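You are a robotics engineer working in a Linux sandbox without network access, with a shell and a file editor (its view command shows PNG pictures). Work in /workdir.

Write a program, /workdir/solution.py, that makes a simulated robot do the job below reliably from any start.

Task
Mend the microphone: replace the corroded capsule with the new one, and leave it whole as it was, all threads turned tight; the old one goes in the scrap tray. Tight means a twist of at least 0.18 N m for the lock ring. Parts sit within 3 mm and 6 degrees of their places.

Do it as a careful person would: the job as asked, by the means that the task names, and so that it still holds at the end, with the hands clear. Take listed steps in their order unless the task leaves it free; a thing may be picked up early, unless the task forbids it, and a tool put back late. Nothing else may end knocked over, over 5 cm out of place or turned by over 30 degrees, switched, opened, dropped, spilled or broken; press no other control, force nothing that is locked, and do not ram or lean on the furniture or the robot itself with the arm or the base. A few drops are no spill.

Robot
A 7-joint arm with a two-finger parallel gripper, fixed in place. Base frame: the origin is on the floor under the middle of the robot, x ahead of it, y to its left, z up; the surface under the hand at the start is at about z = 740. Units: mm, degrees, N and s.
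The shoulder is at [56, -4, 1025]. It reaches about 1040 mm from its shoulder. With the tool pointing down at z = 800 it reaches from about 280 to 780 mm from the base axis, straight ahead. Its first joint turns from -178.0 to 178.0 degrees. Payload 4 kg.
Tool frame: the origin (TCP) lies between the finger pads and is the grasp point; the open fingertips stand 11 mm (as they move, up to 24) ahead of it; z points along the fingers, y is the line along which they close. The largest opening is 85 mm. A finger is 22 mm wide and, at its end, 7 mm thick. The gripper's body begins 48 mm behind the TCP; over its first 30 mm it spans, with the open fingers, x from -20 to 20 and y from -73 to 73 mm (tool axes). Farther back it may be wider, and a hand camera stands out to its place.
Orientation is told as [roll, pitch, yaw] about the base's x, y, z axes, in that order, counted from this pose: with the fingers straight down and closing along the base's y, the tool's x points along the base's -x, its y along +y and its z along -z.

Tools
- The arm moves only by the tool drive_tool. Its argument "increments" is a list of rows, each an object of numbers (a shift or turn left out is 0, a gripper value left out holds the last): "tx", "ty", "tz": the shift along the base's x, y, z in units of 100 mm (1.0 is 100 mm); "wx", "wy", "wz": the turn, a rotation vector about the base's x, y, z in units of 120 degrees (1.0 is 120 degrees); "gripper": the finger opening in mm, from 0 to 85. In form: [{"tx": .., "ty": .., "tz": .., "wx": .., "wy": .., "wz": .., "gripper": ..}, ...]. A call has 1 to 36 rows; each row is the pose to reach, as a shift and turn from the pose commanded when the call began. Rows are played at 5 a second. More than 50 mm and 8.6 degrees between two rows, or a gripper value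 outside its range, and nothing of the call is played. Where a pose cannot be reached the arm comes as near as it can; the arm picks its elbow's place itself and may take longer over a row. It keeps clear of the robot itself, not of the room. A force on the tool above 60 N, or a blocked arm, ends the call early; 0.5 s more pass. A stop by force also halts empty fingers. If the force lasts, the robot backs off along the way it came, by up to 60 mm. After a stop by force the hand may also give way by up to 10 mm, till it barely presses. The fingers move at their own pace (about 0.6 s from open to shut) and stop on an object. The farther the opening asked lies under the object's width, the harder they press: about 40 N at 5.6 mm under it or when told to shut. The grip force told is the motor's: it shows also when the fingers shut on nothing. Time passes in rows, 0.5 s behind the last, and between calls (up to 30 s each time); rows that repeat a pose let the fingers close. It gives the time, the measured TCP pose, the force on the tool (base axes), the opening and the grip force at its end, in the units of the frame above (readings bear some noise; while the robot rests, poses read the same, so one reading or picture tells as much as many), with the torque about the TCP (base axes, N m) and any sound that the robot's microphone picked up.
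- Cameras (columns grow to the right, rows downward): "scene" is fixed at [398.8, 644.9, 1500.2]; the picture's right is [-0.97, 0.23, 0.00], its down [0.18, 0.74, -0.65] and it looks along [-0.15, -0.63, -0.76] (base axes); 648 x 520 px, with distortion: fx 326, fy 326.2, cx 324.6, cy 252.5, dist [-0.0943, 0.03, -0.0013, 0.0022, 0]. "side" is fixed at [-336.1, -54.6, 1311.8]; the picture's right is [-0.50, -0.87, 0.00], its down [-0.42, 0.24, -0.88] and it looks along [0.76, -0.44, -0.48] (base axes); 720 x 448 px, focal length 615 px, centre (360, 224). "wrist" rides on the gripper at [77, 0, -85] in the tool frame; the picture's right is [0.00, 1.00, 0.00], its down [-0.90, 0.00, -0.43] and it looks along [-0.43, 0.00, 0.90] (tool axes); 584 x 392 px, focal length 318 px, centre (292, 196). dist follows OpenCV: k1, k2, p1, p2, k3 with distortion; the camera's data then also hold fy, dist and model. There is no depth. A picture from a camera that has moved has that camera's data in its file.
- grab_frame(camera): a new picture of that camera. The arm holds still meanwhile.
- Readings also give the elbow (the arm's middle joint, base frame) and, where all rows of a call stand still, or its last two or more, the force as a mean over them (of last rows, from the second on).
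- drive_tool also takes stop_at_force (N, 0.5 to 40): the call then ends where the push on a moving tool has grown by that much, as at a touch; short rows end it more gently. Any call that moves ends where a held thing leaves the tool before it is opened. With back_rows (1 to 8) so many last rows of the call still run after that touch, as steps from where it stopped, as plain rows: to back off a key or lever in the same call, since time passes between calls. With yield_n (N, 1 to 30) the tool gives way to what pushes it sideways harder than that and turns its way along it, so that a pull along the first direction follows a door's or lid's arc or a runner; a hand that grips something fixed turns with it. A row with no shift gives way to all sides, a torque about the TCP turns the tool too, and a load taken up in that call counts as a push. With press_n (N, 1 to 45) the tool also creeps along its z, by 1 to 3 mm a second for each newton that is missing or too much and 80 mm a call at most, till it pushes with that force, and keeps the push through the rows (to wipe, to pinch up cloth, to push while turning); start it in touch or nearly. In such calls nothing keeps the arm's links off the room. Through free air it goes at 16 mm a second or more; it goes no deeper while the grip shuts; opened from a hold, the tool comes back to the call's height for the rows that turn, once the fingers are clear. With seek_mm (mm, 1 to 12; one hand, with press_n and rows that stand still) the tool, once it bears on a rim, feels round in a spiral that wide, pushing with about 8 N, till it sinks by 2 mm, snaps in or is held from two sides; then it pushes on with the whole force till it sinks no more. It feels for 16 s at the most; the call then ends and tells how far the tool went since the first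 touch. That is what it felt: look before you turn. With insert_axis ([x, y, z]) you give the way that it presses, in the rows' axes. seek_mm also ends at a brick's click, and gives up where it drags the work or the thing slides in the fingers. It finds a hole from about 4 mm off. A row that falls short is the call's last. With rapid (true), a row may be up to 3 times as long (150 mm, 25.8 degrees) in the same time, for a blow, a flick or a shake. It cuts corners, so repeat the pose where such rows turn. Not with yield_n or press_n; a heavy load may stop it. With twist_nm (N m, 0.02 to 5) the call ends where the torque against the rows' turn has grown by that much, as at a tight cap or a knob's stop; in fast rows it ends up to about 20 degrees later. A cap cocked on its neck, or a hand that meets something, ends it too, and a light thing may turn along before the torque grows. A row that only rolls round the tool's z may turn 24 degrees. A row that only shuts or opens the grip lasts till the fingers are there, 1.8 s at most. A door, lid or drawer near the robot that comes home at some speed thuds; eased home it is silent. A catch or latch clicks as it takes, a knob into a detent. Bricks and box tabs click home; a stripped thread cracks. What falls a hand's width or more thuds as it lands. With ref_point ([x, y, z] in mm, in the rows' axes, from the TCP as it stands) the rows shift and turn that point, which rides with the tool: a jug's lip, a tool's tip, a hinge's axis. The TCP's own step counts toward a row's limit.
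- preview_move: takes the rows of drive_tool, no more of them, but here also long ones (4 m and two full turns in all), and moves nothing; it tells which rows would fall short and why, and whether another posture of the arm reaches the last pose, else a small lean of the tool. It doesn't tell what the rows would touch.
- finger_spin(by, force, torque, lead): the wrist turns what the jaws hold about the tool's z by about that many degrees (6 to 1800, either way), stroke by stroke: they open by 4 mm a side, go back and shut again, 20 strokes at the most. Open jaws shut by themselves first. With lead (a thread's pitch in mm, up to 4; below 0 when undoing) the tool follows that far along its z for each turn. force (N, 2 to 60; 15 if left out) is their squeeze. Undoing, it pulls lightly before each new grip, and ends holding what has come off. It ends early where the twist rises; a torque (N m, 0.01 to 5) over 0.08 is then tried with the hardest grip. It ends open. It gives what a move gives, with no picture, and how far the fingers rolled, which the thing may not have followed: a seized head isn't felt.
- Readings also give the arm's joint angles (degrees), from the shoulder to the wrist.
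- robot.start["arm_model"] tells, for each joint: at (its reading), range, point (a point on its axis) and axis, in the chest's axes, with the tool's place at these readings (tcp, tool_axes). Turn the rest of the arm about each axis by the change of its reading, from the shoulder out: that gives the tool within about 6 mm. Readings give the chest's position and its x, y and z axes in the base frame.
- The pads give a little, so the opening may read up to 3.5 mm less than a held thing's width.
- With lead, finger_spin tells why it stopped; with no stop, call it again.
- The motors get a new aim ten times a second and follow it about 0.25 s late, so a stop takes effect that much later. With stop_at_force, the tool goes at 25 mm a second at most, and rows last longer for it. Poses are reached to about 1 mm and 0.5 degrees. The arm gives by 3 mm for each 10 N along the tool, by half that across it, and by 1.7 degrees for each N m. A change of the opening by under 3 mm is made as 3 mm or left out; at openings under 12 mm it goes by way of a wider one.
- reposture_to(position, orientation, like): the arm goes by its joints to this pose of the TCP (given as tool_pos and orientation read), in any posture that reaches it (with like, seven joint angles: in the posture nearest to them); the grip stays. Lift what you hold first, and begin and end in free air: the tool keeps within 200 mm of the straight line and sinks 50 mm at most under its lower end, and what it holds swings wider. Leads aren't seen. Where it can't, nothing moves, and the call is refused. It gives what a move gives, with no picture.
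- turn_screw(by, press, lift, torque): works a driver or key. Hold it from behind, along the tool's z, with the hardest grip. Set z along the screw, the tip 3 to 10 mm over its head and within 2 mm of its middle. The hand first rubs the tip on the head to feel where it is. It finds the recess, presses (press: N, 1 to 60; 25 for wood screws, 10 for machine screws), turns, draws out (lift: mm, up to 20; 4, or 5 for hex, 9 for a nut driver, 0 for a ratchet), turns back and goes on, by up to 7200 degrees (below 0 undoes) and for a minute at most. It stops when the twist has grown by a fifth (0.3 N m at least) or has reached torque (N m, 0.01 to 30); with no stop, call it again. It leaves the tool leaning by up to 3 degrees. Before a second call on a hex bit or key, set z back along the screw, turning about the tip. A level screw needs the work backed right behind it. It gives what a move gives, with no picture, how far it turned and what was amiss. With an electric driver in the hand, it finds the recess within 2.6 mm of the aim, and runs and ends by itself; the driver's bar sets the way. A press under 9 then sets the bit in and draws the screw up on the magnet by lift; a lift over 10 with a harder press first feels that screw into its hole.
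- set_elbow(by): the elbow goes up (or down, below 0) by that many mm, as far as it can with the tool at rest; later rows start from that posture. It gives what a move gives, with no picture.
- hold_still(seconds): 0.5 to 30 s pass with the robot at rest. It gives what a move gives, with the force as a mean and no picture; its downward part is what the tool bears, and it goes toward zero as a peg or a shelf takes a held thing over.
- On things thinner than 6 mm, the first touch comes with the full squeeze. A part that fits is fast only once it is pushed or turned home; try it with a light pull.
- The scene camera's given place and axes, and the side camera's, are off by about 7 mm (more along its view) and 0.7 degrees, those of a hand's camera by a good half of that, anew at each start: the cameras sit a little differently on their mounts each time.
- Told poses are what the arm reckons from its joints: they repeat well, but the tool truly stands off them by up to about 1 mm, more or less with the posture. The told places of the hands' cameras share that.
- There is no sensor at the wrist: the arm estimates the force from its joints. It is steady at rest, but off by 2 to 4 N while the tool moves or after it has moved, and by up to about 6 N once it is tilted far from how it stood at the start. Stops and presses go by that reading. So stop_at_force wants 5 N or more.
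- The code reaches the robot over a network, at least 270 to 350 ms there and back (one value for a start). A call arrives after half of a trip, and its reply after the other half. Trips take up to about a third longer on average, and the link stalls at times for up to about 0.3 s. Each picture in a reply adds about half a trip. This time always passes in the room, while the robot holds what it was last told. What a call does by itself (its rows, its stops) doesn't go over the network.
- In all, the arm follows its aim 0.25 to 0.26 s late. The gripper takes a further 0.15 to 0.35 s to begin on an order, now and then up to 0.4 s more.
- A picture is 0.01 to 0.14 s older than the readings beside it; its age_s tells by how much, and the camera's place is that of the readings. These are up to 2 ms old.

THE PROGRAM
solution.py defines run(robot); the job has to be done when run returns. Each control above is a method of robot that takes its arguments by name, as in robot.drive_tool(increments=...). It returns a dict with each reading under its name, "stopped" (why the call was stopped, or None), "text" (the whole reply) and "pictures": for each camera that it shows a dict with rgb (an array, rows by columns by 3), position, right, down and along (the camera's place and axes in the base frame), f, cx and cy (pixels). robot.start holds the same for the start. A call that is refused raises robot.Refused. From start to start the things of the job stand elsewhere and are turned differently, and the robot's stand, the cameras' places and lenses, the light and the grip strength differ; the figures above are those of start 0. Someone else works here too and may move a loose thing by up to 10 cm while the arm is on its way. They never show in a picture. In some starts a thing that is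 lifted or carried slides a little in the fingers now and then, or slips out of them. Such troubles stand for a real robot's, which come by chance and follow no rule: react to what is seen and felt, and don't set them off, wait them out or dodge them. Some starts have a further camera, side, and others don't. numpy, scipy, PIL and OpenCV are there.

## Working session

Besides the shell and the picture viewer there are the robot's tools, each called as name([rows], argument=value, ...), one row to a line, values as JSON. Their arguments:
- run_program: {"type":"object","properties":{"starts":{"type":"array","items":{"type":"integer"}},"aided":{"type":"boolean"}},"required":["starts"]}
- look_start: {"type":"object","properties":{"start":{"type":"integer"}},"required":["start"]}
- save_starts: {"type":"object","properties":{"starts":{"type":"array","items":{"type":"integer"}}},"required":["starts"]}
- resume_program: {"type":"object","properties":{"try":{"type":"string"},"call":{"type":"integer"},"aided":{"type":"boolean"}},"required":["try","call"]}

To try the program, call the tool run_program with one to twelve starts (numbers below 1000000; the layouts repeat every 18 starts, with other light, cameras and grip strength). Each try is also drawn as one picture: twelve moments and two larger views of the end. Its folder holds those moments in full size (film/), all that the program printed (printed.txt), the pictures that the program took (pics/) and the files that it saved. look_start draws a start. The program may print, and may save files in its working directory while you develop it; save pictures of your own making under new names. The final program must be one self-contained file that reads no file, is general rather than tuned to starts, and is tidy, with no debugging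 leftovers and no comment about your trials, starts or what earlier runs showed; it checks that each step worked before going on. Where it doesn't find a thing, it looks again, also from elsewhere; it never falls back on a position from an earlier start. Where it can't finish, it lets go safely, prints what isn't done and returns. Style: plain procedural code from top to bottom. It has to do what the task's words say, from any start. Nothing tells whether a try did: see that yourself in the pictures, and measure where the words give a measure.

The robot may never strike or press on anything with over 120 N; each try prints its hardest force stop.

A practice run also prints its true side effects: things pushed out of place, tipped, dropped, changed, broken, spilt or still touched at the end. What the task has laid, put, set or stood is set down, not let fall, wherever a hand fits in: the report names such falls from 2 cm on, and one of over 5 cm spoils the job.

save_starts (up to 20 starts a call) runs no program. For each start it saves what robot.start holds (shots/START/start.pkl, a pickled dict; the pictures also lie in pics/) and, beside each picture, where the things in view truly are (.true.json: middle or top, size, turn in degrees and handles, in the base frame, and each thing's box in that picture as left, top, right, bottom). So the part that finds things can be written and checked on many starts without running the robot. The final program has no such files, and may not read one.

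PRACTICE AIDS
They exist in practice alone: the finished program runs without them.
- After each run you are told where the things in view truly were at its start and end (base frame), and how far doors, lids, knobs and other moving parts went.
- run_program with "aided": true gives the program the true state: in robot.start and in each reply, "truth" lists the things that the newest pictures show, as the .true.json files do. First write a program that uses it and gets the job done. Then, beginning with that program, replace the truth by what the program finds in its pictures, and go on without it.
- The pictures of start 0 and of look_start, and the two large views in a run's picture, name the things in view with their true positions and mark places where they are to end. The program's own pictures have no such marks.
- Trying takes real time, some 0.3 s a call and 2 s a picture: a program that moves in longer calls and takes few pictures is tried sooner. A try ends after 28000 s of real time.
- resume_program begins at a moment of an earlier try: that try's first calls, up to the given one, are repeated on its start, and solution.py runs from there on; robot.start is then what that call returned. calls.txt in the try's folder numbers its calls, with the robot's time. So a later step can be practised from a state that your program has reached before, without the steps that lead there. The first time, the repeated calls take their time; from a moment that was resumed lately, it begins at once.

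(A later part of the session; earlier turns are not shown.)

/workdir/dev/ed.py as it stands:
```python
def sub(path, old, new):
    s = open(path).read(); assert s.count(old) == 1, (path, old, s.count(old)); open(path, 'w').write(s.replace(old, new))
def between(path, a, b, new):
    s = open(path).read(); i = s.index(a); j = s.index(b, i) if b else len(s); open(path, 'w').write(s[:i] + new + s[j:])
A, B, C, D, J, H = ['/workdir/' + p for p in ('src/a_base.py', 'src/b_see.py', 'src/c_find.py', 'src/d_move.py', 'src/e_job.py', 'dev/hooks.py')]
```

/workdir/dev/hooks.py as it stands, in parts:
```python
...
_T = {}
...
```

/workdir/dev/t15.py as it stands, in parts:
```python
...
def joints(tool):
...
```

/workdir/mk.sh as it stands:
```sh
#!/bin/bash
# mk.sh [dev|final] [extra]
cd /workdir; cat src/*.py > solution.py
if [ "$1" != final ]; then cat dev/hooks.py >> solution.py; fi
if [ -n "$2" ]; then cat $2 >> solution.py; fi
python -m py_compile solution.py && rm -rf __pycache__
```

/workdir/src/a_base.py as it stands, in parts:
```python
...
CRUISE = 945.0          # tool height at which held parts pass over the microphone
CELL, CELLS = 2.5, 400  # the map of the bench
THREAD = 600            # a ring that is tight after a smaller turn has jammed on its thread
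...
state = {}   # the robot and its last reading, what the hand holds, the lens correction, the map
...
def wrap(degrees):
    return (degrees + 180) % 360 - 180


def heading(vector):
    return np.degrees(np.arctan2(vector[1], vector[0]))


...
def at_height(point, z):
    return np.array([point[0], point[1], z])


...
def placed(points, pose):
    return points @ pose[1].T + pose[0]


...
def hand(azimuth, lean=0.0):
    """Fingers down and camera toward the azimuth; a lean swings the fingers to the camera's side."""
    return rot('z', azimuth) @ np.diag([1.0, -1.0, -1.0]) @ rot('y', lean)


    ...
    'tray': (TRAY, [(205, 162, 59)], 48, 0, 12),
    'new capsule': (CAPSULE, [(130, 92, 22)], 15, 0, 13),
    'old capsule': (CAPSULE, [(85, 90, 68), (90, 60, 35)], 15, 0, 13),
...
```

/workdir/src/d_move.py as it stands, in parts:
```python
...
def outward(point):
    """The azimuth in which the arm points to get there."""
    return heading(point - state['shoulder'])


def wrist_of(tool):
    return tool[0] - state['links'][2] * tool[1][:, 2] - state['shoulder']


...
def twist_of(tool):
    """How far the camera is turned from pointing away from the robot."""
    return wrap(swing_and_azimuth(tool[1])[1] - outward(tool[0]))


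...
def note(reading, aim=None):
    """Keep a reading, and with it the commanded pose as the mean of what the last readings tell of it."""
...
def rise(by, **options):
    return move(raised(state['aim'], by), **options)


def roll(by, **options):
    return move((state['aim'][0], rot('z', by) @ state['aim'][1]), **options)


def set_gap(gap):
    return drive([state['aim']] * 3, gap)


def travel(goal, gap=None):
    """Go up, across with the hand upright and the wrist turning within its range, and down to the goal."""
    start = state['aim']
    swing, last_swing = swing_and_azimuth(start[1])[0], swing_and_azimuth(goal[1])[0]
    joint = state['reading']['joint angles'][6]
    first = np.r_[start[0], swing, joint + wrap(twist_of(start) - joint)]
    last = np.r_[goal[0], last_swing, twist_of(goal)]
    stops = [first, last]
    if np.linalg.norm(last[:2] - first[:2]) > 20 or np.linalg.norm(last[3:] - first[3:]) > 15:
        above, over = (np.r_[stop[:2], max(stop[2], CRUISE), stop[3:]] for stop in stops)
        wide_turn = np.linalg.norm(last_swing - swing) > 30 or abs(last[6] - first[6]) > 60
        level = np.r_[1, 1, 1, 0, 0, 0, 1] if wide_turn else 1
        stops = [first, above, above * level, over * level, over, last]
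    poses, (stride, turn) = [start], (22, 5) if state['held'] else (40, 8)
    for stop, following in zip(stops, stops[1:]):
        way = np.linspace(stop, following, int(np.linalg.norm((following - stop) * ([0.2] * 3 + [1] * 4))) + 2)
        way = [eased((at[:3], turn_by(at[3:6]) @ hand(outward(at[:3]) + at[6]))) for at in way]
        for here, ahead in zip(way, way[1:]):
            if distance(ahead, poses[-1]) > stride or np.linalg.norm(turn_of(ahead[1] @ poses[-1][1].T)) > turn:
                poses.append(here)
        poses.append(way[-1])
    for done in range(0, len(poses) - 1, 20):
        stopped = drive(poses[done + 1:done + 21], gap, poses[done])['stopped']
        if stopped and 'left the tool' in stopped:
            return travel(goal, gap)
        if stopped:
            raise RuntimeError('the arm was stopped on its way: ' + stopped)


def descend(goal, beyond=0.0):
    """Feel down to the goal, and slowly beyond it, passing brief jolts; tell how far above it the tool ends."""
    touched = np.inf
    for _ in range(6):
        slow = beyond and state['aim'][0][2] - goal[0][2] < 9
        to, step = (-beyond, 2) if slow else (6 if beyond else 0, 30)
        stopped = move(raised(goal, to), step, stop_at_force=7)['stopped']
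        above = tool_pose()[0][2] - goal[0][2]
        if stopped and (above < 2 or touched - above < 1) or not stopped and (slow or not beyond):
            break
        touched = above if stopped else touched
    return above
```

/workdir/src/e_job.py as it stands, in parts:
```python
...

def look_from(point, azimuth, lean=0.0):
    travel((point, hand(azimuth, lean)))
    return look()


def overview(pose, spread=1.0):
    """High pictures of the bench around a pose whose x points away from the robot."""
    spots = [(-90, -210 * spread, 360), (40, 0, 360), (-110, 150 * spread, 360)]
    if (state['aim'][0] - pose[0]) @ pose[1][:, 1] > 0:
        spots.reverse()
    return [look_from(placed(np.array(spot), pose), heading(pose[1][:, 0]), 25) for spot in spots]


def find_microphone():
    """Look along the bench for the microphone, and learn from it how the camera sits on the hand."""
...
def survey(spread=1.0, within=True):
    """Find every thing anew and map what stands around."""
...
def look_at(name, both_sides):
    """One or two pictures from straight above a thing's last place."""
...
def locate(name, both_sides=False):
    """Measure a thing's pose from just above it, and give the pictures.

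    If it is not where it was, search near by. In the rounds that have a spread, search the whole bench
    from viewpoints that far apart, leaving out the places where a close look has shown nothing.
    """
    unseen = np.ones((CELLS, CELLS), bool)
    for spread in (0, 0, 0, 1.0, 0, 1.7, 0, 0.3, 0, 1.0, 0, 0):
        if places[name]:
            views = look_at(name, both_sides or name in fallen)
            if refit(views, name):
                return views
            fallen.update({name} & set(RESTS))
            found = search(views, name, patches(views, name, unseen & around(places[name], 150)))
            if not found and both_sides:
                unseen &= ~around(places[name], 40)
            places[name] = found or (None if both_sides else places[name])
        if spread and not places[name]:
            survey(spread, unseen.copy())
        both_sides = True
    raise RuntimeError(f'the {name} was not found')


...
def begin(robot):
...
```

run_program(starts=[13], aided=true)

```text
start 13: the program ran to its end; ended at 174 s after 80 calls; force stops 0; side effects: none; picture: runs/032_start13/film.png
truly, at the start (base frame, mm): studio microphone middle [438.0, -289.0, 783.0], turned -142.0 degrees; foam windshield middle [438.0, -289.0, 862.0], turned -142.0 degrees; capsule middle [359.0, -468.0, 750.0], turned -109.0 degrees; lock ring middle [438.0, -289.0, 820.0], turned -142.0 degrees; scrap tray top [573.0, -184.0, 744.0], turned 45.0 degrees; label middle [290.0, -538.0, 815.0], turned -135.0 degrees; safety tape middle [153.0, -422.0, 748.0], turned -139.0 degrees; drive middle [217.0, -486.0, 748.0], turned -133.0 degrees; capsule holder middle [350.0, -393.0, 749.0], turned -135.0 degrees; master tape middle [88.0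, -357.0, 748.0], turned -132.0 degrees; label feeder middle [319.0, -566.0, 777.0], turned -135.0 degrees; mailer left inner wall middle [43.0, -485.0, 741.0], turned to 0.0 degrees (shut 90.0, open 0.0); mailer left wall top middle [17.0, -511.0, 741.0], turned to 0.0 degrees (shut 90.0, open 0.0); mailer left outer wall middle [-10.0, -538.0, 741.0], turned to -0.0 degrees (shut 90.0, open 0.0); mailer left back ear middle [42.0, -609.0, 741.0], turned to 0.0 degrees (shut 90.0, open 0.0); mailer left lid wing middle [100.0, -676.0, 741.0], turned to 0.0 degrees (shut 90.0, open 0.0)
truly, at the end (base frame, mm): studio microphone middle [438.0, -289.0, 783.0], turned -142.0 degrees; foam windshield middle [438.0, -289.0, 862.0], turned -142.0 degrees; capsule middle [359.0, -468.0, 750.0], turned -109.0 degrees; lock ring middle [438.0, -289.0, 820.0], turned -142.0 degrees; scrap tray top [573.0, -184.0, 744.0], turned 45.0 degrees; capsule holder middle [350.0, -393.0, 749.0], turned -135.0 degrees; scrap tray middle [573.0, -184.0, 751.0], turned -135.0 degrees; leaflet middle [616.0, -447.0, 873.0], turned -135.0 degrees; screening can middle [651.0, -142.0, 769.0], turned -135.0 degrees; label middle [290.0, -538.0, 815.0], turned -135.0 degrees; pointer knob middle [601.0, -92.0, 748.0], turned -135.0 degrees; fuse cap middle [555.0, -46.0, 753.0], turned -135.0 degrees; label feeder middle [319.0, -566.0, 777.0], turned -135.0 degrees; drive middle [217.0, -486.0, 748.0], turned -133.0 degrees; terminal nut middle [509.0, 0.0, 748.0], turned -135.0 degrees; screening can middle [700.0, -92.0, 769.0], turned -135.0 degrees
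truly, parts that move: mailer left inner wall turns from 90 (shut) to 0 (open) degrees: 0 at the start, 0 to 0 on the way, 0 at the end; mailer left wall top turns from 90 (shut) to 0 (open) degrees: 0 at the start, 0 to 0 on the way, 0 at the end; mailer left outer wall turns from 90 (shut) to 0 (open) degrees: -0 at the start, -0 to -0 on the way, -0 at the end; mailer left back ear turns from 90 (shut) to 0 (open) degrees: 0 at the start, 0 to 0 on the way, 0 at the end; mailer left lid wing turns from 90 (shut) to 0 (open) degrees: 0 at the start, 0 to 0 on the way, 0 at the end
calls 80 pics 34 sim 173.4 real 90
```

```bash
cd /workdir && cat > dev/jt.py <<'EOF'
import sys,numpy as np
def load(run):
    rows=[]
    for l in open(f'/workdir/runs/{run}/joints.txt'):
        f=l.split(' | '); rows.append((int(f[0]),f[1],*[np.array(eval(x)) for x in f[2:]]))
    return rows
if __name__=='__main__':
    a,b,c=(list(map(int,sys.argv[2:]))+[0,999,1][len(sys.argv)-2:])
    for n,k,p,o,j,e in load(sys.argv[1]):
        if a<=n<=b and n%c==0: print(n,*p.round().astype(int),'|',*j.round().astype(int),'| e',*e.round().astype(int))
EOF
python dev/jt.py 032_start13
```

```text
1 215 -402 1140 | -67 -2 2 96 0 61 0 | e 50 10 1445
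2 215 -402 1140 | -67 -2 2 96 0 61 0 | e 50 10 1445
4 243 -400 1100 | -70 3 7 99 -19 60 47 | e 63 -23 1445
6 473 -311 1100 | -46 11 -11 90 3 54 -2 | e 111 -60 1438
8 443 -101 1100 | -28 -4 -22 105 13 57 -36 | e 31 9 1445
10 438 -288 960 | -48 14 -12 114 6 27 -5 | e 123 -78 1433
12 428 -218 1020 | -47 20 -22 89 8 73 32 | e 151 -105 1422
14 438 -287 945 | -63 34 -41 88 23 67 115 | e 160 -209 1376
16 438 -287 945 | -41 28 -5 89 3 63 -10 | e 205 -132 1397
17 438 -287 945 | -35 28 4 90 -2 63 -42 | e 217 -115 1398
19 429 -218 1020 | -14 18 23 91 -7 72 -134 | e 188 -38 1424
21 424 -37 1100 | -7 7 -1 88 0 84 -39 | e 113 -12 1442
22 424 -37 1100 | 2 -4 -8 106 22 65 -62 | e 31 -6 1445
24 424 -249 1100 | -15 0 16 102 7 54 -18 | e 62 -6 1446
26 184 -306 1100 | -26 -20 38 114 5 58 17 | e -70 55 1421
28 438 -288 945 | -24 28 20 90 -10 64 99 | e 242 -88 1394
29 438 -288 933 | -24 29 20 91 -11 62 100 | e 246 -91 1391
31 437 -288 945 | -2 36 58 91 -32 71 -26 | e 313 -20 1361
32 438 -289 933 | 1 41 66 92 -39 73 -55 | e 342 -5 1337
34 184 -306 1101 | -11 -25 44 114 15 60 6 | e -112 25 1408
36 424 -249 1100 | -3 0 27 102 8 54 -18 | e 64 -6 1446
38 424 -37 1100 | 13 -4 1 106 23 66 -64 | e 32 -12 1444
40 438 -288 933 | -20 30 26 91 -14 63 -77 | e 256 -79 1389
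42 438 -288 945 | -42 28 -7 89 4 63 50 | e 203 -137 1396
43 438 -288 933 | -48 30 -16 90 9 62 82 | e 195 -156 1392
45 184 -306 1100 | -64 -14 13 113 -11 59 36 | e 11 87 1434
46 184 -306 1100 | -64 -14 13 113 -11 59 36 | e 11 87 1434
48 425 -249 1100 | -49 1 -19 101 8 54 -19 | e 61 -9 1445
50 424 -37 1100 | -38 -4 -44 105 18 64 -58 | e 27 17 1444
52 438 -288 933 | -50 30 -19 90 10 61 -99 | e 190 -162 1391
54 438 -288 945 | -70 39 -56 88 34 71 25 | e 143 -249 1354
55 438 -288 933 | -73 44 -64 89 41 73 56 | e 136 -280 1330
57 184 -306 1100 | -120 -14 -28 112 -27 66 56 | e 108 96 1432
58 184 -306 1100 | -120 -14 -28 112 -27 66 55 | e 108 96 1432
60 425 -249 1100 | -139 -18 -84 100 -24 58 14 | e 156 100 1422
62 425 -37 1100 | -99 -37 -60 105 -30 70 -4 | e 92 258 1355
64 438 -288 933 | -50 30 -19 90 11 62 -99 | e 191 -163 1390
66 438 -288 945 | -70 39 -56 88 34 71 25 | e 143 -249 1354
67 438 -288 933 | -73 44 -64 89 41 73 55 | e 135 -279 1330
69 184 -305 1100 | -119 -14 -27 112 -27 65 55 | e 107 98 1431
70 184 -305 1100 | -119 -14 -27 112 -27 65 55 | e 107 97 1432
72 425 -249 1100 | -138 -17 -85 100 -22 57 12 | e 149 96 1425
74 425 -37 1100 | -99 -38 -60 104 -31 70 -4 | e 93 259 1355
76 438 -288 932 | -50 30 -20 90 12 62 -100 | e 190 -166 1389
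78 438 -288 945 | -70 39 -56 88 34 71 25 | e 142 -248 1355
79 438 -288 933 | -73 44 -65 89 42 73 55 | e 137 -281 1329
```

```bash
cd /workdir/dev && cat > p42.py <<'EOF'
from ed import *
sub(D, '''def travel(goal, gap=None):
    """Go up, across with the hand upright and the wrist turning within its range, and down to the goal."""
''', '''def keep_elbow_up():
    """Raise the elbow when it has wandered sideways, before the first joint runs out of range."""
    if abs(wrap(state['reading']['joint angles'][0] - heading(wrist_of(state['aim'])))) > 40:
        note(state['robot'].set_elbow(by=300), state['aim'])


def travel(goal, gap=None):
    """Go up, across with the hand upright and the wrist turning within its range, and down to the goal."""
    if not state['held']:
        keep_elbow_up()
''')
sub(J, '''    unseen = np.ones((CELLS, CELLS), bool)
''', '''    unseen, surveyed = np.ones((CELLS, CELLS), bool), False
''')
sub(J, '''            if not found and both_sides:
                unseen''', '''            if not found and surveyed:
                unseen''')
sub(J, '''            survey(spread, unseen.copy())
''', '''            survey(spread, unseen.copy())
            surveyed = True
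''')
sub(J, "leaving out the places where a close look has shown nothing.", "leaving out earlier finds that a close look did not confirm.")
sub(A, "[(130, 92, 22)]", "[(130, 92, 22), (250, 235, 150)]")
EOF
python p42.py; cd ..; cat > dev/x5.py <<'EOF'
def _run(robot):
    begin(robot)
    find_microphone()
    for _ in range(5):
        overview(state['mat'])
        look_at('microphone', True)
    overview(state['mat'], 1.7); overview(state['mat'], 0.3); overview(state['mat'], 1.7)
    look_at('microphone', True)
EOF
./mk.sh dev dev/x5.py
```

```text
(no output)
```

run_program(starts=[13], aided=true)

```text
start 13: the program ran to its end; ended at 252 s after 123 calls; force stops 0; side effects: none; picture: runs/033_start13/film.png
truly, at the start (base frame, mm): studio microphone middle [438.0, -289.0, 783.0], turned -142.0 degrees; foam windshield middle [438.0, -289.0, 862.0], turned -142.0 degrees; capsule middle [359.0, -468.0, 750.0], turned -109.0 degrees; lock ring middle [438.0, -289.0, 820.0], turned -142.0 degrees; scrap tray top [573.0, -184.0, 744.0], turned 45.0 degrees; label middle [290.0, -538.0, 815.0], turned -135.0 degrees; safety tape middle [153.0, -422.0, 748.0], turned -139.0 degrees; drive middle [217.0, -486.0, 748.0], turned -133.0 degrees; capsule holder middle [350.0, -393.0, 749.0], turned -135.0 degrees; master tape middle [88.0, -357.0, 748.0], turned -132.0 degrees; label feeder middle [319.0, -566.0, 777.0], turned -135.0 degrees; mailer left inner wall middle [43.0, -485.0, 741.0], turned to 0.0 degrees (shut 90.0, open 0.0); mailer left wall top middle [17.0, -511.0, 741.0], turned to 0.0 degrees (shut 90.0, open 0.0); mailer left outer wall middle [-10.0, -538.0, 741.0], turned to -0.0 degrees (shut 90.0, open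 0.0); mailer left back ear middle [42.0, -609.0, 741.0], turned to 0.0 degrees (shut 90.0, open 0.0); mailer left lid wing middle [100.0, -676.0, 741.0], turned to 0.0 degrees (shut 90.0, open 0.0)
truly, at the end (base frame, mm): studio microphone middle [438.0, -289.0, 783.0], turned -142.0 degrees; foam windshield middle [438.0, -289.0, 862.0], turned -142.0 degrees; capsule middle [359.0, -468.0, 750.0], turned -109.0 degrees; lock ring middle [438.0, -289.0, 820.0], turned -142.0 degrees; scrap tray top [573.0, -184.0, 744.0], turned 45.0 degrees; capsule holder middle [350.0, -393.0, 749.0], turned -135.0 degrees; scrap tray middle [573.0, -184.0, 751.0], turned -135.0 degrees; leaflet middle [616.0, -447.0, 873.0], turned -135.0 degrees; screening can middle [651.0, -142.0, 769.0], turned -135.0 degrees; pointer knob middle [601.0, -92.0, 748.0], turned -135.0 degrees; fuse cap middle [555.0, -46.0, 753.0], turned -135.0 degrees; label middle [290.0, -538.0, 815.0], turned -135.0 degrees; terminal nut middle [509.0, 0.0, 748.0], turned -135.0 degrees; label feeder middle [319.0, -566.0, 777.0], turned -135.0 degrees; screening can middle [700.0, -92.0, 769.0], turned -135.0 degrees; drive middle [217.0, -486.0, 748.0], turned -133.0 degrees
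truly, parts that move: mailer left inner wall turns from 90 (shut) to 0 (open) degrees: 0 at the start, 0 to 0 on the way, 0 at the end; mailer left wall top turns from 90 (shut) to 0 (open) degrees: 0 at the start, 0 to 0 on the way, 0 at the end; mailer left outer wall turns from 90 (shut) to 0 (open) degrees: -0 at the start, -0 to -0 on the way, -0 at the end; mailer left back ear turns from 90 (shut) to 0 (open) degrees: 0 at the start, 0 to 0 on the way, 0 at the end; mailer left lid wing turns from 90 (shut) to 0 (open) degrees: 0 at the start, 0 to 0 on the way, 0 at the end; mailer left front ear turns from 90 (shut) to 0 (open) degrees: -0 at the start, -0 to -0 on the way, -0 at the end
calls 123 pics 45 sim 251.1 real 141
```

```bash
cd /workdir && sed -i "s/print(n,\*p.round/print(n,'E' if k=='set_elbow' else 'R' if k=='reposture_to' else '',*p.round/" dev/jt.py && python dev/jt.py 033_start13 28 | cut -d'|' -f1,2; grep set_elbow runs/033_start13/log.txt | cut -c1-200 | head -4
```

```text
28 E 184 -305 1100 | -35 -18 33 114 0 58 24 
29  438 -288 945 | -30 28 12 90 -6 63 95 
30  437 -288 933 | -30 28 12 91 -6 61 96 
32  438 -288 945 | -8 33 47 91 -25 68 -31 
33  438 -289 933 | -4 36 55 92 -31 68 -62 
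35  184 -305 1101 | -20 -21 40 114 8 59 14 
37 E 184 -305 1100 | -52 -15 22 113 -8 59 32 
38  424 -249 1100 | -39 1 -9 101 8 54 -19 
40  425 -37 1099 | -22 -4 -30 105 20 64 -61 
42  438 -288 933 | -42 29 -7 90 4 61 -93 
44  438 -288 945 | -64 35 -44 88 26 67 32 
45  438 -288 933 | -69 39 -53 90 33 68 62 
47  184 -305 1100 | -111 -14 -21 112 -25 64 52 
48  183 -305 1100 | -111 -14 -21 112 -25 64 52 
50  424 -249 1100 | -139 -10 -95 100 -11 55 1 
52 E 424 -249 1100 | -147 -6 -108 100 -2 54 -6 
53  425 -37 1100 | -118 4 -130 105 26 66 -64 
55 E 425 -37 1100 | -118 4 -129 105 26 66 -64 
56  438 -288 932 | -67 37 -49 90 30 67 -115 
58  437 -288 945 | -77 54 -82 88 54 85 9 
59  438 -288 933 | -77 60 -89 89 60 89 41 
61  184 -305 1100 | -161 38 -128 112 37 70 -18 
62  184 -305 1100 | -160 38 -128 112 37 70 -18 
64 E 184 -305 1100 | -175 29 -126 112 24 62 -2 
65  424 -249 1100 | -143 -7 -103 100 -5 54 -4 
67 E 424 -249 1100 | -143 -7 -103 100 -5 54 -4 
68  424 -37 1100 | -116 5 -128 105 27 66 -66 
70 E 424 -37 1100 | -116 5 -128 105 27 66 -66 
71  438 -288 933 | -66 37 -48 89 29 67 -115 
73  438 -288 945 | -77 54 -82 88 54 85 9 
74  438 -288 933 | -77 59 -87 89 59 88 42 
76  184 -306 1100 | -160 38 -128 112 37 70 -18 
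77  184 -306 1100 | -160 38 -127 112 37 70 -18 
79 E 184 -306 1100 | -161 38 -127 112 36 69 -17 
80  424 -249 1100 | -99 8 -77 100 20 56 -28 
82 E 424 -249 1100 | -99 8 -77 100 20 56 -28 
83  424 -37 1100 | -87 -24 -67 104 -12 62 -24 
85 E 424 -36 1100 | -57 -7 -60 104 14 62 -53 
86  438 -288 933 | -59 33 -34 89 20 64 -107 
88  438 -288 945 | -75 47 -71 88 45 78 16 
89  438 -287 933 | -76 52 -78 89 52 81 47 
91  80 -409 1100 | -164 38 -105 98 31 68 13 
93 E 80 -409 1100 | -168 12 -77 98 -7 62 50 
94  424 -249 1100 | -145 -34 -70 100 -46 71 33 
96 E 424 -249 1100 | -147 -6 -108 100 -3 54 -6 
97  499 38 1100 | -118 -14 -122 91 8 65 -55 
99 E 499 37 1100 | -127 -12 -136 92 13 66 -59 
100  350 -111 1100 | -130 20 -140 114 36 70 -64 
102 E 350 -111 1100 | -141 18 -146 114 32 67 -59 
103  424 -249 1100 | -142 -7 -102 100 -5 54 -4 
105 E 424 -249 1100 | -142 -7 -102 100 -5 54 -4 
106  288 -202 1100 | -149 28 -139 116 35 68 -44 
108 E 288 -202 1100 | -167 23 -146 116 26 62 -31 
109  80 -410 1100 | -154 54 -119 98 50 83 -6 
111 E 80 -408 1100 | -156 7 -58 98 -16 64 58 
112  425 -249 1100 | -144 -32 -72 100 -43 69 31 
114 E 424 -249 1100 | -149 -5 -110 100 -2 54 -6 
115  499 37 1100 | -122 -13 -129 92 11 65 -57 
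117 E 499 38 1100 | -139 -10 -151 92 18 66 -63 
118  441 -277 950 | -175 -54 -90 90 -55 89 -40 
120 E 441 -277 950 | -175 -54 -90 90 -55 89 -40 
121  441 -275 951 | -175 -57 -87 89 -57 92 -34 
122  440 -276 950 | -175 -57 -87 89 -58 93 -6 
#28 set_elbow {'by': 300} t 56.80 [183.8, -305.3, 1100.2] F [-0.1, 1.6, -0.9] Mz -0.27 gap 85.10 0.10 [] 
#37 set_elbow {'by': 300} t 77.60 [184.0, -305.2, 1100.4] F [0.7, 1.6, 1.1] Mz -0.30 gap 85.10 0.20 [] 
#52 set_elbow {'by': 300} t 108.00 [424.0, -249.2, 1100.1] F [1.2, 0.1, 1.1] Mz -0.13 gap 85.10 0.10 [] 
#55 set_elbow {'by': 300} t 112.70 [424.9, -36.9, 1100.1] F [0.7, 0.9, 0.5] Mz -0.35 gap 85.10 0.10 [] 
```

```bash
cd /workdir/dev && cat > p43.py <<'EOF'
from ed import *
between(D, "def keep_elbow_up():", "    start = state['aim']", '''def travel(goal, gap=None):
    """Go up, across with the hand upright and the wrist turning within its range, and down to the goal."""
''')
sub(D, '''def descend(goal, beyond=0.0):
''', '''def straighten_arm():
    """If the elbow has wandered sideways, bring it back high above the bench, before a joint runs out of range."""
    point, reading = state['aim'][0], state['reading']
    high = point[2] > LOOKOUT - 10
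    if state['held'] or abs(wrap(reading['joint angles'][0] - heading(wrist_of(state['aim'])))) < (25 if high else 60):
        return
    if not high:
        travel((at_height(point, LOOKOUT), hand(outward(point))))
    plain = [heading(wrist_of(state['aim'])), 20, 0, 90, 0, 70, twist_of(state['aim'])]
    note(state['robot'].reposture_to(position=state['reading']['tool_pos'], orientation=state['reading']['orientation'],
                                     like=[float(angle) for angle in plain]))


def descend(goal, beyond=0.0):
''')
sub(A, '''CELL, CELLS = 2.5''', '''LOOKOUT = 1100.0        # tool height from which the whole bench is looked over
CELL, CELLS = 2.5''')
sub(J, '''def look_from(point, azimuth, lean=0.0):
''', '''def look_from(point, azimuth, lean=0.0):
    straighten_arm()
''')
sub(J, '''    spots = [(-90, -210 * spread, 360), (40, 0, 360), (-110, 150 * spread, 360)]
''', '''    spots = [(-90, -210 * spread, 0), (40, 0, 0), (-110, 150 * spread, 0)]
''')
sub(J, "look_from(placed(np.array(spot), pose), heading", "look_from(at_height(placed(np.array(spot), pose), LOOKOUT), heading")
EOF
python p43.py; cd ..; ./mk.sh dev dev/x5.py; python - <<'EOF'
import pickle,glob,numpy as np
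o=[]
for f in sorted(glob.glob('/workdir/shots/*/start.pkl')):
    s=pickle.load(open(f,'rb')); p=np.array(s['tool_pos']); j=s['joint angles']
    o.append((round(j[0]-np.degrees(np.arctan2(p[1],p[0]-60))), round(j[2]), round(np.array(s['chest axes'])[0,1],2)))
print([(a,b,float(c)) for a,b,c in o])
EOF
```

```text
[(0, 0, 0.0), (1, 1, -0.0), (0, 0, 0.0), (27, 38, -0.0), (18, 24, 0.0), (12, 18, -0.0), (0, 0, 0.0), (20, 27, 0.0), (0, 0, 0.0), (20, 35, 0.0), (0, 0, 0.0), (1, 2, 0.0), (17, 28, 0.0), (27, 36, 0.0), (21, 28, -0.0), (2, 2, 0.0), (0, 0, 0.0), (0, 0, 0.0)]
```

run_program(starts=[13], aided=true)

```text
start 13: the program ran to its end; ended at 261 s after 118 calls; force stops 0; side effects: none; picture: runs/034_start13/film.png
truly, at the start (base frame, mm): studio microphone middle [438.0, -289.0, 783.0], turned -142.0 degrees; foam windshield middle [438.0, -289.0, 862.0], turned -142.0 degrees; capsule middle [359.0, -468.0, 750.0], turned -109.0 degrees; lock ring middle [438.0, -289.0, 820.0], turned -142.0 degrees; scrap tray top [573.0, -184.0, 744.0], turned 45.0 degrees; label middle [290.0, -538.0, 815.0], turned -135.0 degrees; safety tape middle [153.0, -422.0, 748.0], turned -139.0 degrees; drive middle [217.0, -486.0, 748.0], turned -133.0 degrees; capsule holder middle [350.0, -393.0, 749.0], turned -135.0 degrees; master tape middle [88.0, -357.0, 748.0], turned -132.0 degrees; label feeder middle [319.0, -566.0, 777.0], turned -135.0 degrees; mailer left inner wall middle [43.0, -485.0, 741.0], turned to 0.0 degrees (shut 90.0, open 0.0); mailer left wall top middle [17.0, -511.0, 741.0], turned to 0.0 degrees (shut 90.0, open 0.0); mailer left outer wall middle [-10.0, -538.0, 741.0], turned to -0.0 degrees (shut 90.0, open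 0.0); mailer left back ear middle [42.0, -609.0, 741.0], turned to 0.0 degrees (shut 90.0, open 0.0); mailer left lid wing middle [100.0, -676.0, 741.0], turned to 0.0 degrees (shut 90.0, open 0.0)
truly, at the end (base frame, mm): studio microphone middle [438.0, -289.0, 783.0], turned -142.0 degrees; foam windshield middle [438.0, -289.0, 862.0], turned -142.0 degrees; capsule middle [359.0, -468.0, 750.0], turned -109.0 degrees; lock ring middle [438.0, -289.0, 820.0], turned -142.0 degrees; scrap tray top [573.0, -184.0, 744.0], turned 45.0 degrees; capsule holder middle [350.0, -393.0, 749.0], turned -135.0 degrees; scrap tray middle [573.0, -184.0, 751.0], turned -135.0 degrees; leaflet middle [616.0, -447.0, 873.0], turned -135.0 degrees; screening can middle [651.0, -142.0, 769.0], turned -135.0 degrees; label middle [290.0, -538.0, 815.0], turned -135.0 degrees; pointer knob middle [601.0, -92.0, 748.0], turned -135.0 degrees; fuse cap middle [555.0, -46.0, 753.0], turned -135.0 degrees; label feeder middle [319.0, -566.0, 777.0], turned -135.0 degrees; drive middle [217.0, -486.0, 748.0], turned -133.0 degrees; terminal nut middle [509.0, 0.0, 748.0], turned -135.0 degrees; screening can middle [700.0, -92.0, 769.0], turned -135.0 degrees
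truly, parts that move: mailer left inner wall turns from 90 (shut) to 0 (open) degrees: 0 at the start, 0 to 0 on the way, 0 at the end; mailer left wall top turns from 90 (shut) to 0 (open) degrees: 0 at the start, 0 to 0 on the way, 0 at the end; mailer left outer wall turns from 90 (shut) to 0 (open) degrees: -0 at the start, -0 to -0 on the way, -0 at the end; mailer left back ear turns from 90 (shut) to 0 (open) degrees: 0 at the start, 0 to 0 on the way, 0 at the end; mailer left lid wing turns from 90 (shut) to 0 (open) degrees: 0 at the start, 0 to 0 on the way, 0 at the end; mailer left front ear turns from 90 (shut) to 0 (open) degrees: -0 at the start, -0 to -0 on the way, -0 at the end
calls 118 pics 45 sim 260.2 real 141
```

```bash
cd /workdir && python dev/jt.py 034_start13 24 | cut -d'|' -f1,2 | awk '{printf "%s%s", $0, (NR%2? "    ||  ":"\n")}'; grep reposture runs/034_start13/log.txt | cut -c1-50,200-400 | head -3
```

```text
24  424 -249 1100 | -15 0 16 102 7 54 -18     ||  26  184 -305 1100 | -25 -20 38 114 5 58 18 
28 R 184 -305 1100 | -88 -13 -5 113 -19 61 45     ||  29  438 -288 945 | -60 32 -36 88 20 66 73 
30  438 -289 933 | -60 33 -35 90 20 64 72     ||  32  437 -288 945 | -38 28 0 90 0 63 -54 
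33  438 -289 933 | -33 28 7 91 -4 61 -86     ||  35  183 -305 1101 | -72 -14 8 113 -14 60 39 
37  424 -249 1100 | -56 2 -26 100 9 54 -19     ||  39 R 425 -249 1100 | -56 2 -26 100 9 54 -19 
40  424 -37 1100 | -39 -4 -46 105 18 64 -58     ||  42 R 425 -37 1100 | -9 -4 -18 105 21 65 -62 
43  437 -289 932 | -30 28 11 91 -6 61 -84     ||  45  438 -288 945 | -52 30 -23 89 12 64 42 
46  437 -288 934 | -58 32 -32 90 19 63 74     ||  48  184 -305 1100 | -85 -13 -2 113 -18 61 43 
49  184 -305 1100 | -85 -13 -2 113 -18 61 43     ||  51  424 -249 1100 | -68 2 -39 100 10 54 -20 
53 R 425 -249 1100 | -58 2 -28 100 9 54 -19     ||  54  425 -37 1100 | -41 -5 -47 105 18 64 -58 
56 R 425 -37 1101 | -11 -4 -21 105 21 65 -62     ||  57  438 -288 933 | -34 28 6 91 -3 61 -87 
59  438 -288 945 | -56 31 -30 89 17 64 39     ||  60  438 -288 933 | -62 34 -39 90 23 64 70 
62  184 -306 1100 | -93 -13 -8 113 -20 62 46     ||  63  184 -306 1100 | -93 -13 -8 113 -20 62 46 
65  424 -249 1100 | -83 4 -56 100 12 55 -22     ||  67 R 424 -249 1100 | -59 2 -29 100 9 54 -19 
68  424 -37 1100 | -42 -5 -48 105 18 63 -57     ||  70 R 425 -37 1100 | -11 -4 -20 105 21 64 -61 
71  437 -288 933 | -34 28 6 91 -3 61 -87     ||  73  438 -288 945 | -56 31 -29 89 16 65 40 
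74  438 -288 933 | -62 34 -39 90 23 65 70     ||  76  183 -305 1100 | -93 -13 -8 113 -20 62 46 
77  184 -305 1100 | -93 -13 -8 113 -20 62 46     ||  79  424 -249 1100 | -79 3 -51 100 11 54 -21 
81 R 424 -250 1100 | -53 2 -23 100 9 54 -19     ||  82  424 -36 1100 | -36 -4 -43 105 19 64 -59 
84 R 424 -36 1100 | -5 -4 -15 106 22 65 -62     ||  85  438 -288 933 | -30 28 11 91 -6 61 -84 
87  438 -288 946 | -52 30 -23 89 13 64 43     ||  88  438 -288 933 | -58 33 -33 90 19 64 74 
90  80 -409 1101 | -104 2 0 100 -23 66 66     ||  92  424 -249 1100 | -76 3 -47 100 11 54 -20 
94 R 424 -249 1100 | -49 1 -19 101 8 54 -18     ||  95  499 38 1100 | -12 12 -40 92 33 74 -79 
97 R 498 38 1100 | 36 8 19 93 21 69 -68     ||  98  350 -111 1100 | 31 -19 25 115 29 68 -59 
100 R 350 -111 1100 | -6 -16 0 115 17 62 -44     ||  101  424 -250 1099 | -12 0 18 102 7 54 -18 
103  287 -202 1100 | -14 -21 16 117 13 59 -19     ||  105  80 -410 1100 | 4 -28 78 101 16 63 28 
107 R 79 -410 1099 | -117 3 -14 99 -22 66 65     ||  108  425 -249 1100 | -91 5 -65 100 15 55 -24 
110 R 425 -248 1101 | -45 1 -15 101 8 54 -19     ||  111  499 38 1100 | -12 12 -40 92 33 73 -80 
113 R 499 38 1101 | 39 8 21 94 21 68 -69     ||  114  437 -288 932 | -12 32 40 91 -22 65 -70 
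116  438 -288 945 | -34 27 5 90 -2 63 56     ||  117  438 -288 933 | -40 28 -4 91 2 61 88 
#28 reposture_to {'position': [184.1, -305.2, 1099 F [-0.1, 1.6, 1.8] Mz -0.21 gap 85.10 0.10 [] 
#39 reposture_to {'position': [424.5, -249.0, 1100] F [0.5, 1.3, 0.5] Mz -0.28 gap 85.10 0.10 [] 
#42 reposture_to {'position': [424.2, -36.7, 1099. [0.7, 0.9, -0.5] Mz -0.12 gap 85.10 0.00 [] 
```

```bash
cd /workdir/dev && cat > p44.py <<'EOF'
from ed import *
between(D, "def straighten_arm():", "def descend(goal", '''def straighten_arm():
    """If the elbow has wandered sideways, bring it back high above the bench, before a joint runs out of range."""
    point, robot = state['aim'][0], state['robot']
    astray = wrap(state['reading']['joint angles'][0] - heading(wrist_of(state['aim'])))
    high = point[2] > LOOKOUT - 10
    if state['held'] or abs(astray) < (30 if high else 60):
        return
    if not high:
        travel((at_height(point, LOOKOUT), hand(outward(point))))
    reading, plain = state['reading'], np.r_[heading(wrist_of(state['aim'])), 20, 0, 90, 0, 70, twist_of(state['aim'])]
    try:
        note(robot.reposture_to(position=reading['tool_pos'], orientation=reading['orientation'], like=plain.tolist()))
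    except robot.Refused as trouble:
        print(f'the arm keeps its posture: {trouble}')


''')
EOF
python p44.py; cd ..
for s in 65 66; do n=$(grep -n -m1 "DROP ring" runs/031_start$s/log.txt | cut -d: -f1); sed -n "$((n)),$((n+34))p" runs/031_start$s/log.txt | grep -E "!!|finger_spin|< close_on|< locate|lift_off" | sed -E 's/ +/ /g; s/hold <[^>]*> world <[^>]*>//; s/\{.by[^}]*\}//' | cut -c1-200; echo; done
```

```text
 !! DROP ring row 3 [475.6, -289.9, 879.7] None None
 !! SLID ring #102 in tool [ 1.7 -0.2 15.8] -> [-0.3 0.1 56.7] T [476.0, -290.0, 823.0] y-117.0 t0 tool <[ 475.6 -289.9 879.7] yaw 165.8 tilt 0.1> gap 41.50
 < locate (v27) <[ 474.9 -288.4 740. ] yaw 0.0 tilt 0.0> T [476.0, -290.0, 783.0] y-133.0 t0
 < close_on True  T [476.0, -290.0, 823.0] y-116.0 t0 gap 57.10 50.50
 < locate (v28) <[ 475.1 -288.4 740. ] yaw 0.0 tilt 0.0> T [476.0, -290.0, 783.0] y-133.0 t0
 < close_on True  T [476.0, -290.0, 823.0] y-116.0 t0 gap 57.10 50.50
 #124 finger_spin  t 401.50 [477.1, -290.5, 842.0] F [-0.3, -2.5, -3.4] Mz -0.07 gap 57.70 51.00 ['fingers rolled: -201.0'] it has come off its thread and is still held
 > lift_off ring #125 t403
 < lift_off True
 < locate (v29) <[ 474.6 -288.1 740. ] yaw 0.0 tilt 0.0> T [475.0, -289.0, 783.0] y-75.0 t0
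 < close_on True  T [475.0, -288.0, 850.0] y-77.0 t0 gap 41.50 31.00

 !! DROP ring row 3 [125.0, -525.2, 907.6] None None
 !! SLID ring #101 in tool [ 0.6 -0.2 16.3] -> [ 0.5 -0.8 84.6] T [125.0, -526.0, 823.0] y-166.0 t0 tool <[ 125. -525.2 907.6] yaw 116.3 tilt 0.9> gap 0.00
 < locate (v26) <[ 124.3 -526.4 740. ] yaw 0.0 tilt 0.0> T [125.0, -526.0, 783.0] y177.0 t0
 < close_on True  T [125.0, -526.0, 823.0] y-166.0 t0 gap 57.60 41.60
 < locate (v27) <[ 124.5 -526.3 740. ] yaw 0.0 tilt 0.0> T [125.0, -526.0, 783.0] y177.0 t0
 < close_on True  T [125.0, -526.0, 823.0] y-165.0 t0 gap 57.10 41.70
 !! SLID ring #123 in tool [-0. 0.1 13.7] -> [ 0.7 -0.5 10.8] T [123.0, -525.0, 828.0] y-11.0 t0 tool <[ 123.7 -525.4 838.8] yaw 116.3 tilt 0.3> gap 57.60
 #123 finger_spin  t 371.90 [123.7, -525.4, 838.8] F [1.4, 1.0, -0.3] Mz -0.08 gap 57.60 41.10 ['fingers rolled: -201.0'] it has come off its thread and is still held
 > lift_off ring #124 t373
 < lift_off True
 < locate (v28) <[ 122.6 -524.9 740. ] yaw 0.0 tilt 0.0> T [123.0, -525.0, 783.0] y-31.0 t0
```

```bash
cd /workdir && grep -n -B2 finger_spin runs/031_start66/calls.txt | head -8; cat > dev/x6.py <<'EOF'
def _run(robot):
    begin(robot)
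    def show(tag):
        T = {t['name']: t for t in _T['truth'] if 'centre' in t}
        print(tag, state['reading']['tool_pos'], state['reading']['ft_force'], state['reading']['moment'][2], [(T[n]['centre'][2], T[n]['yaw']) for n in ('studio microphone', 'lock ring') if n in T], (state['reading']['stopped'] or '')[:40])
    set_gap(0); show('start')
    for by in (-20, -20, -20): 
        roll(by); show('screw %d' % by)
    for by in (20, 20, 20, 20, 20, 20): 
        roll(by); show('undo %d' % by)
    rise(4, stop_at_force=5); show('up')
    rise(4, stop_at_force=5); show('up')
EOF
./mk.sh dev dev/x6.py
```

```text
97-97 203.0 s drive_tool
98-98 204.0 s drive_tool
99:99 279.5 s finger_spin
100:100 298.8 s finger_spin
--
123-123 350.8 s drive_tool
124-124 352.6 s drive_tool
125:125 371.9 s finger_spin
```

resume_program(try="031_start66", call=124, aided=true)

```text
start 66: the program ran to its end; ended at 369 s after 12 calls; force stops 0; side effects: mc ring is still touched; picture: runs/035_start66/film.png
truly, at the start (base frame, mm): studio microphone middle [125.0, -526.0, 783.0], turned 177.0 degrees; foam windshield middle [125.0, -526.0, 862.0], turned 177.0 degrees; capsule middle [78.0, -668.0, 750.0], turned -119.0 degrees; lock ring middle [125.0, -526.0, 820.0], turned 177.0 degrees; scrap tray top [275.0, -635.0, 744.0], turned 0.0 degrees; master tape middle [-190.0, -415.0, 748.0], turned -177.0 degrees; safety tape middle [-190.0, -507.0, 748.0], turned 176.0 degrees; mailer left inner wall middle [-312.0, -474.0, 741.0], turned to 0.0 degrees (shut 90.0, open 0.0); mailer left wall top middle [-349.0, -474.0, 741.0], turned to 0.0 degrees (shut 90.0, open 0.0); mailer left front ear middle [-401.0, -386.0, 741.0], turned to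 -0.0 degrees (shut 90.0, open 0.0); mailer left outer wall middle [-387.0, -474.0, 741.0], turned to -0.0 degrees (shut 90.0, open 0.0); drive middle [-190.0, -597.0, 748.0], turned -178.0 degrees; label middle [-175.0, -686.0, 815.0], turned 180.0 degrees; mailer left back ear middle [-401.0, -561.0, 741.0], turned to 0.0 degrees (shut 90.0, open 0.0); capsule holder middle [-30.0, -625.0, 749.0], turned -180.0 degrees; mailer front wall middle [-510.0, -385.0, 741.0], turned to 0.0 degrees (shut 90.0, open 0.0)
truly, at the end (base frame, mm): studio microphone middle [125.0, -526.0, 783.0], turned 177.0 degrees; mesh basket middle [125.0, -526.0, 850.0], turned 177.0 degrees; foam windshield middle [124.0, -659.0, 768.0], turned 176.0 degrees; capsule middle [-31.0, -625.0, 773.0], turned -101.0 degrees; lock ring middle [124.0, -526.0, 830.0], turned -105.0 degrees; scrap tray top [275.0, -635.0, 744.0], turned 0.0 degrees; capsule holder middle [-30.0, -625.0, 749.0], turned 180.0 degrees; scrap tray middle [275.0, -635.0, 751.0], turned 180.0 degrees; fuse cap middle [360.0, -525.0, 753.0], turned 180.0 degrees; pointer knob middle [360.0, -590.0, 748.0], turned -180.0 degrees; terminal nut middle [360.0, -460.0, 748.0], turned 180.0 degrees; screening can middle [360.0, -660.0, 769.0], turned -180.0 degrees; terminal nut middle [360.0, -400.0, 748.0], turned 180.0 degrees; leaflet middle [133.0, -845.0, 873.0], turned 178.0 degrees; pointer knob middle [430.0, -525.0, 748.0], turned -180.0 degrees; pointer knob middle [430.0, -590.0, 748.0], turned -180.0 degrees
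truly, parts that move: mailer left inner wall turns from 90 (shut) to 0 (open) degrees: 0 at the start, 0 to 0 on the way, 0 at the end; mailer left wall top turns from 90 (shut) to 0 (open) degrees: 0 at the start, 0 to 0 on the way, 0 at the end; mailer left front ear turns from 90 (shut) to 0 (open) degrees: -0 at the start, -0 to -0 on the way, -0 at the end; mailer left outer wall turns from 90 (shut) to 0 (open) degrees: -0 at the start, -0 to -0 on the way, -0 at the end; mailer left back ear turns from 90 (shut) to 0 (open) degrees: 0 at the start, 0 to 0 on the way, 0 at the end; mailer front wall turns from 90 (shut) to 0 (open) degrees: 0 at the start, 0 to 0 on the way, 0 at the end
start [125.2, -525.9, 836.7] [3.7, -0.4, 3.3] -0.03 [(783.0, 177.0), (823.0, -165.0)] 
screw -20 [125.2, -525.9, 836.7] [3.6, 0.1, 4.2] 0.08 [(783.0, 177.0), (823.0, 175.0)] 
screw -20 [125.1, -525.9, 836.6] [1.3, 1.4, 4.3] 0.09 [(783.0, 177.0), (823.0, 155.0)] 
screw -20 [125.1, -525.9, 836.6] [2.3, 2.9, 4.3] 0.07 [(783.0, 177.0), (823.0, 135.0)] 
undo 20 [125.1, -525.9, 836.6] [2.5, 0.6, 3.7] 0.03 [(783.0, 177.0), (823.0, 155.0)] 
undo 20 [125.2, -525.9, 836.7] [4.6, -0.1, 3.6] 0.08 [(783.0, 177.0), (823.0, 175.0)] 
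undo 20 [124.8, -526.1, 836.8] [4.5, 0.9, 3.3] 0.07 [(783.0, 177.0), (823.0, -165.0)] 
undo 20 [125.0, -526.2, 836.8] [2.0, 0.5, 3.3] 0.04 [(783.0, 177.0), (823.0, -145.0)] 
undo 20 [125.1, -526.1, 836.8] [0.5, 0.8, 4.9] -0.05 [(783.0, 177.0), (823.0, -125.0)] 
undo 20 [125.0, -526.0, 836.8] [1.2, 0.5, 4.0] 0.01 [(783.0, 177.0), (823.0, -105.0)] 
up [124.6, -526.1, 839.2] [-0.4, 0.0, 1.1] -0.08 [(783.0, 177.0), (825.0, -105.0)] 
up [124.7, -526.2, 843.8] [-0.3, -0.1, 1.4] -0.12 [(783.0, 177.0), (830.0, -105.0)] 
calls 12 pics 0 sim 369.1 real 28
```

```bash
cd /workdir && cat > dev/x6.py <<'EOF'
def _run(robot):
    begin(robot)
    def show(tag):
        T = {t['name']: t for t in _T['truth'] if 'centre' in t}
        print(tag, state['reading']['tool_pos'][2], state['reading']['ft_force'][2], state['reading']['moment'][2], [(T[n]['centre'][2], T[n]['yaw']) for n in ('studio microphone', 'lock ring') if n in T], (state['reading']['stopped'] or '')[:40])
    set_gap(0); show('start')
    z = state['aim']
    for by in (0, 20, 20, 20, 30):
        if by: roll(by)
        rise(6); show('undo %d, up' % by); rise(-6); show('down')
EOF
./mk.sh dev dev/x6.py
```

```text
(no output)
```

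resume_program(try="031_start66", call=124, aided=true)

```text
start 66: the program ran to its end; ended at 374 s after 15 calls; force stops 0; side effects: mc ring is still touched; picture: runs/036_start66/film.png
truly, at the start (base frame, mm): studio microphone middle [125.0, -526.0, 783.0], turned 177.0 degrees; foam windshield middle [125.0, -526.0, 862.0], turned 177.0 degrees; capsule middle [78.0, -668.0, 750.0], turned -119.0 degrees; lock ring middle [125.0, -526.0, 820.0], turned 177.0 degrees; scrap tray top [275.0, -635.0, 744.0], turned 0.0 degrees; master tape middle [-190.0, -415.0, 748.0], turned -177.0 degrees; safety tape middle [-190.0, -507.0, 748.0], turned 176.0 degrees; mailer left inner wall middle [-312.0, -474.0, 741.0], turned to 0.0 degrees (shut 90.0, open 0.0); mailer left wall top middle [-349.0, -474.0, 741.0], turned to 0.0 degrees (shut 90.0, open 0.0); mailer left front ear middle [-401.0, -386.0, 741.0], turned to -0.0 degrees (shut 90.0, open 0.0); mailer left outer wall middle [-387.0, -474.0, 741.0], turned to -0.0 degrees (shut 90.0, open 0.0); drive middle [-190.0, -597.0, 748.0], turned -178.0 degrees; label middle [-175.0, -686.0, 815.0], turned 180.0 degrees; mailer left back ear middle [-401.0, -561.0, 741.0], turned to 0.0 degrees (shut 90.0, open 0.0); capsule holder middle [-30.0, -625.0, 749.0], turned -180.0 degrees; mailer front wall middle [-510.0, -385.0, 741.0], turned to 0.0 degrees (shut 90.0, open 0.0)
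truly, at the end (base frame, mm): studio microphone middle [121.0, -527.0, 783.0], turned -124.0 degrees; mesh basket middle [122.0, -527.0, 850.0], turned -125.0 degrees; foam windshield middle [124.0, -659.0, 768.0], turned 176.0 degrees; capsule middle [-31.0, -625.0, 773.0], turned -101.0 degrees; lock ring middle [122.0, -527.0, 825.0], turned -101.0 degrees; scrap tray top [275.0, -635.0, 744.0], turned 0.0 degrees; capsule holder middle [-30.0, -625.0, 749.0], turned 180.0 degrees; scrap tray middle [275.0, -635.0, 751.0], turned 180.0 degrees; fuse cap middle [360.0, -525.0, 753.0], turned 180.0 degrees; pointer knob middle [360.0, -590.0, 748.0], turned -180.0 degrees; terminal nut middle [360.0, -460.0, 748.0], turned 180.0 degrees; screening can middle [360.0, -660.0, 769.0], turned -180.0 degrees; terminal nut middle [360.0, -400.0, 748.0], turned 180.0 degrees; leaflet middle [133.0, -845.0, 873.0], turned 178.0 degrees; pointer knob middle [430.0, -525.0, 748.0], turned -180.0 degrees; pointer knob middle [430.0, -590.0, 748.0], turned -180.0 degrees
truly, parts that move: mailer left inner wall turns from 90 (shut) to 0 (open) degrees: 0 at the start, 0 to 0 on the way, 0 at the end; mailer left wall top turns from 90 (shut) to 0 (open) degrees: 0 at the start, 0 to 0 on the way, 0 at the end; mailer left front ear turns from 90 (shut) to 0 (open) degrees: -0 at the start, -0 to -0 on the way, -0 at the end; mailer left outer wall turns from 90 (shut) to 0 (open) degrees: -0 at the start, -0 to -0 on the way, -0 at the end; mailer left back ear turns from 90 (shut) to 0 (open) degrees: 0 at the start, 0 to 0 on the way, 0 at the end; mailer front wall turns from 90 (shut) to 0 (open) degrees: 0 at the start, 0 to 0 on the way, 0 at the end
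start 836.7 3.3 -0.03 [(783.0, 177.0), (823.0, -165.0)] 
undo 0, up 842.8 0.7 -0.06 [(783.0, 177.0), (829.0, -165.0)] 
down 836.7 3.8 0.01 [(783.0, 177.0), (823.0, -165.0)] 
undo 20, up 841.4 1.2 0.04 [(783.0, -174.0), (829.0, -154.0)] 
down 835.5 -1.1 0.09 [(783.0, -173.0), (823.0, -154.0)] 
undo 20, up 841.4 0.0 0.03 [(783.0, -166.0), (828.0, -145.0)] 
down 835.9 -0.6 0.07 [(783.0, -166.0), (823.0, -145.0)] 
undo 20, up 844.0 0.8 -0.03 [(783.0, -150.0), (832.0, -128.0)] 
down 834.9 -1.2 -0.02 [(783.0, -149.0), (823.0, -128.0)] 
undo 30, up 842.3 -0.4 -0.01 [(783.0, -124.0), (831.0, -101.0)] 
down 835.8 0.0 0.12 [(783.0, -124.0), (825.0, -101.0)] 
calls 15 pics 0 sim 373.6 real 31
```

```bash
cd /workdir && cat > dev/x6.py <<'EOF'
def _run(robot):
    begin(robot)
    def show(tag):
        T = {t['name']: t for t in _T['truth'] if 'centre' in t}
        print(tag, state['reading']['tool_pos'][2], state['reading']['ft_force'][2], state['reading']['moment'][2], [(T[n]['centre'][2], T[n]['yaw']) for n in ('studio microphone', 'lock ring') if n in T], (state['reading']['stopped'] or '')[:40])
    set_gap(0); show('start')
    roll(-60); show('screwed')
    r = note(robot.finger_spin(by=-1800, force=30, lead=-1)); show('spun %s' % r['fingers rolled'])
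    set_gap(0); rise(10, stop_at_force=10); show('up')
EOF
./mk.sh dev dev/x6.py
```

```text
(no output)
```

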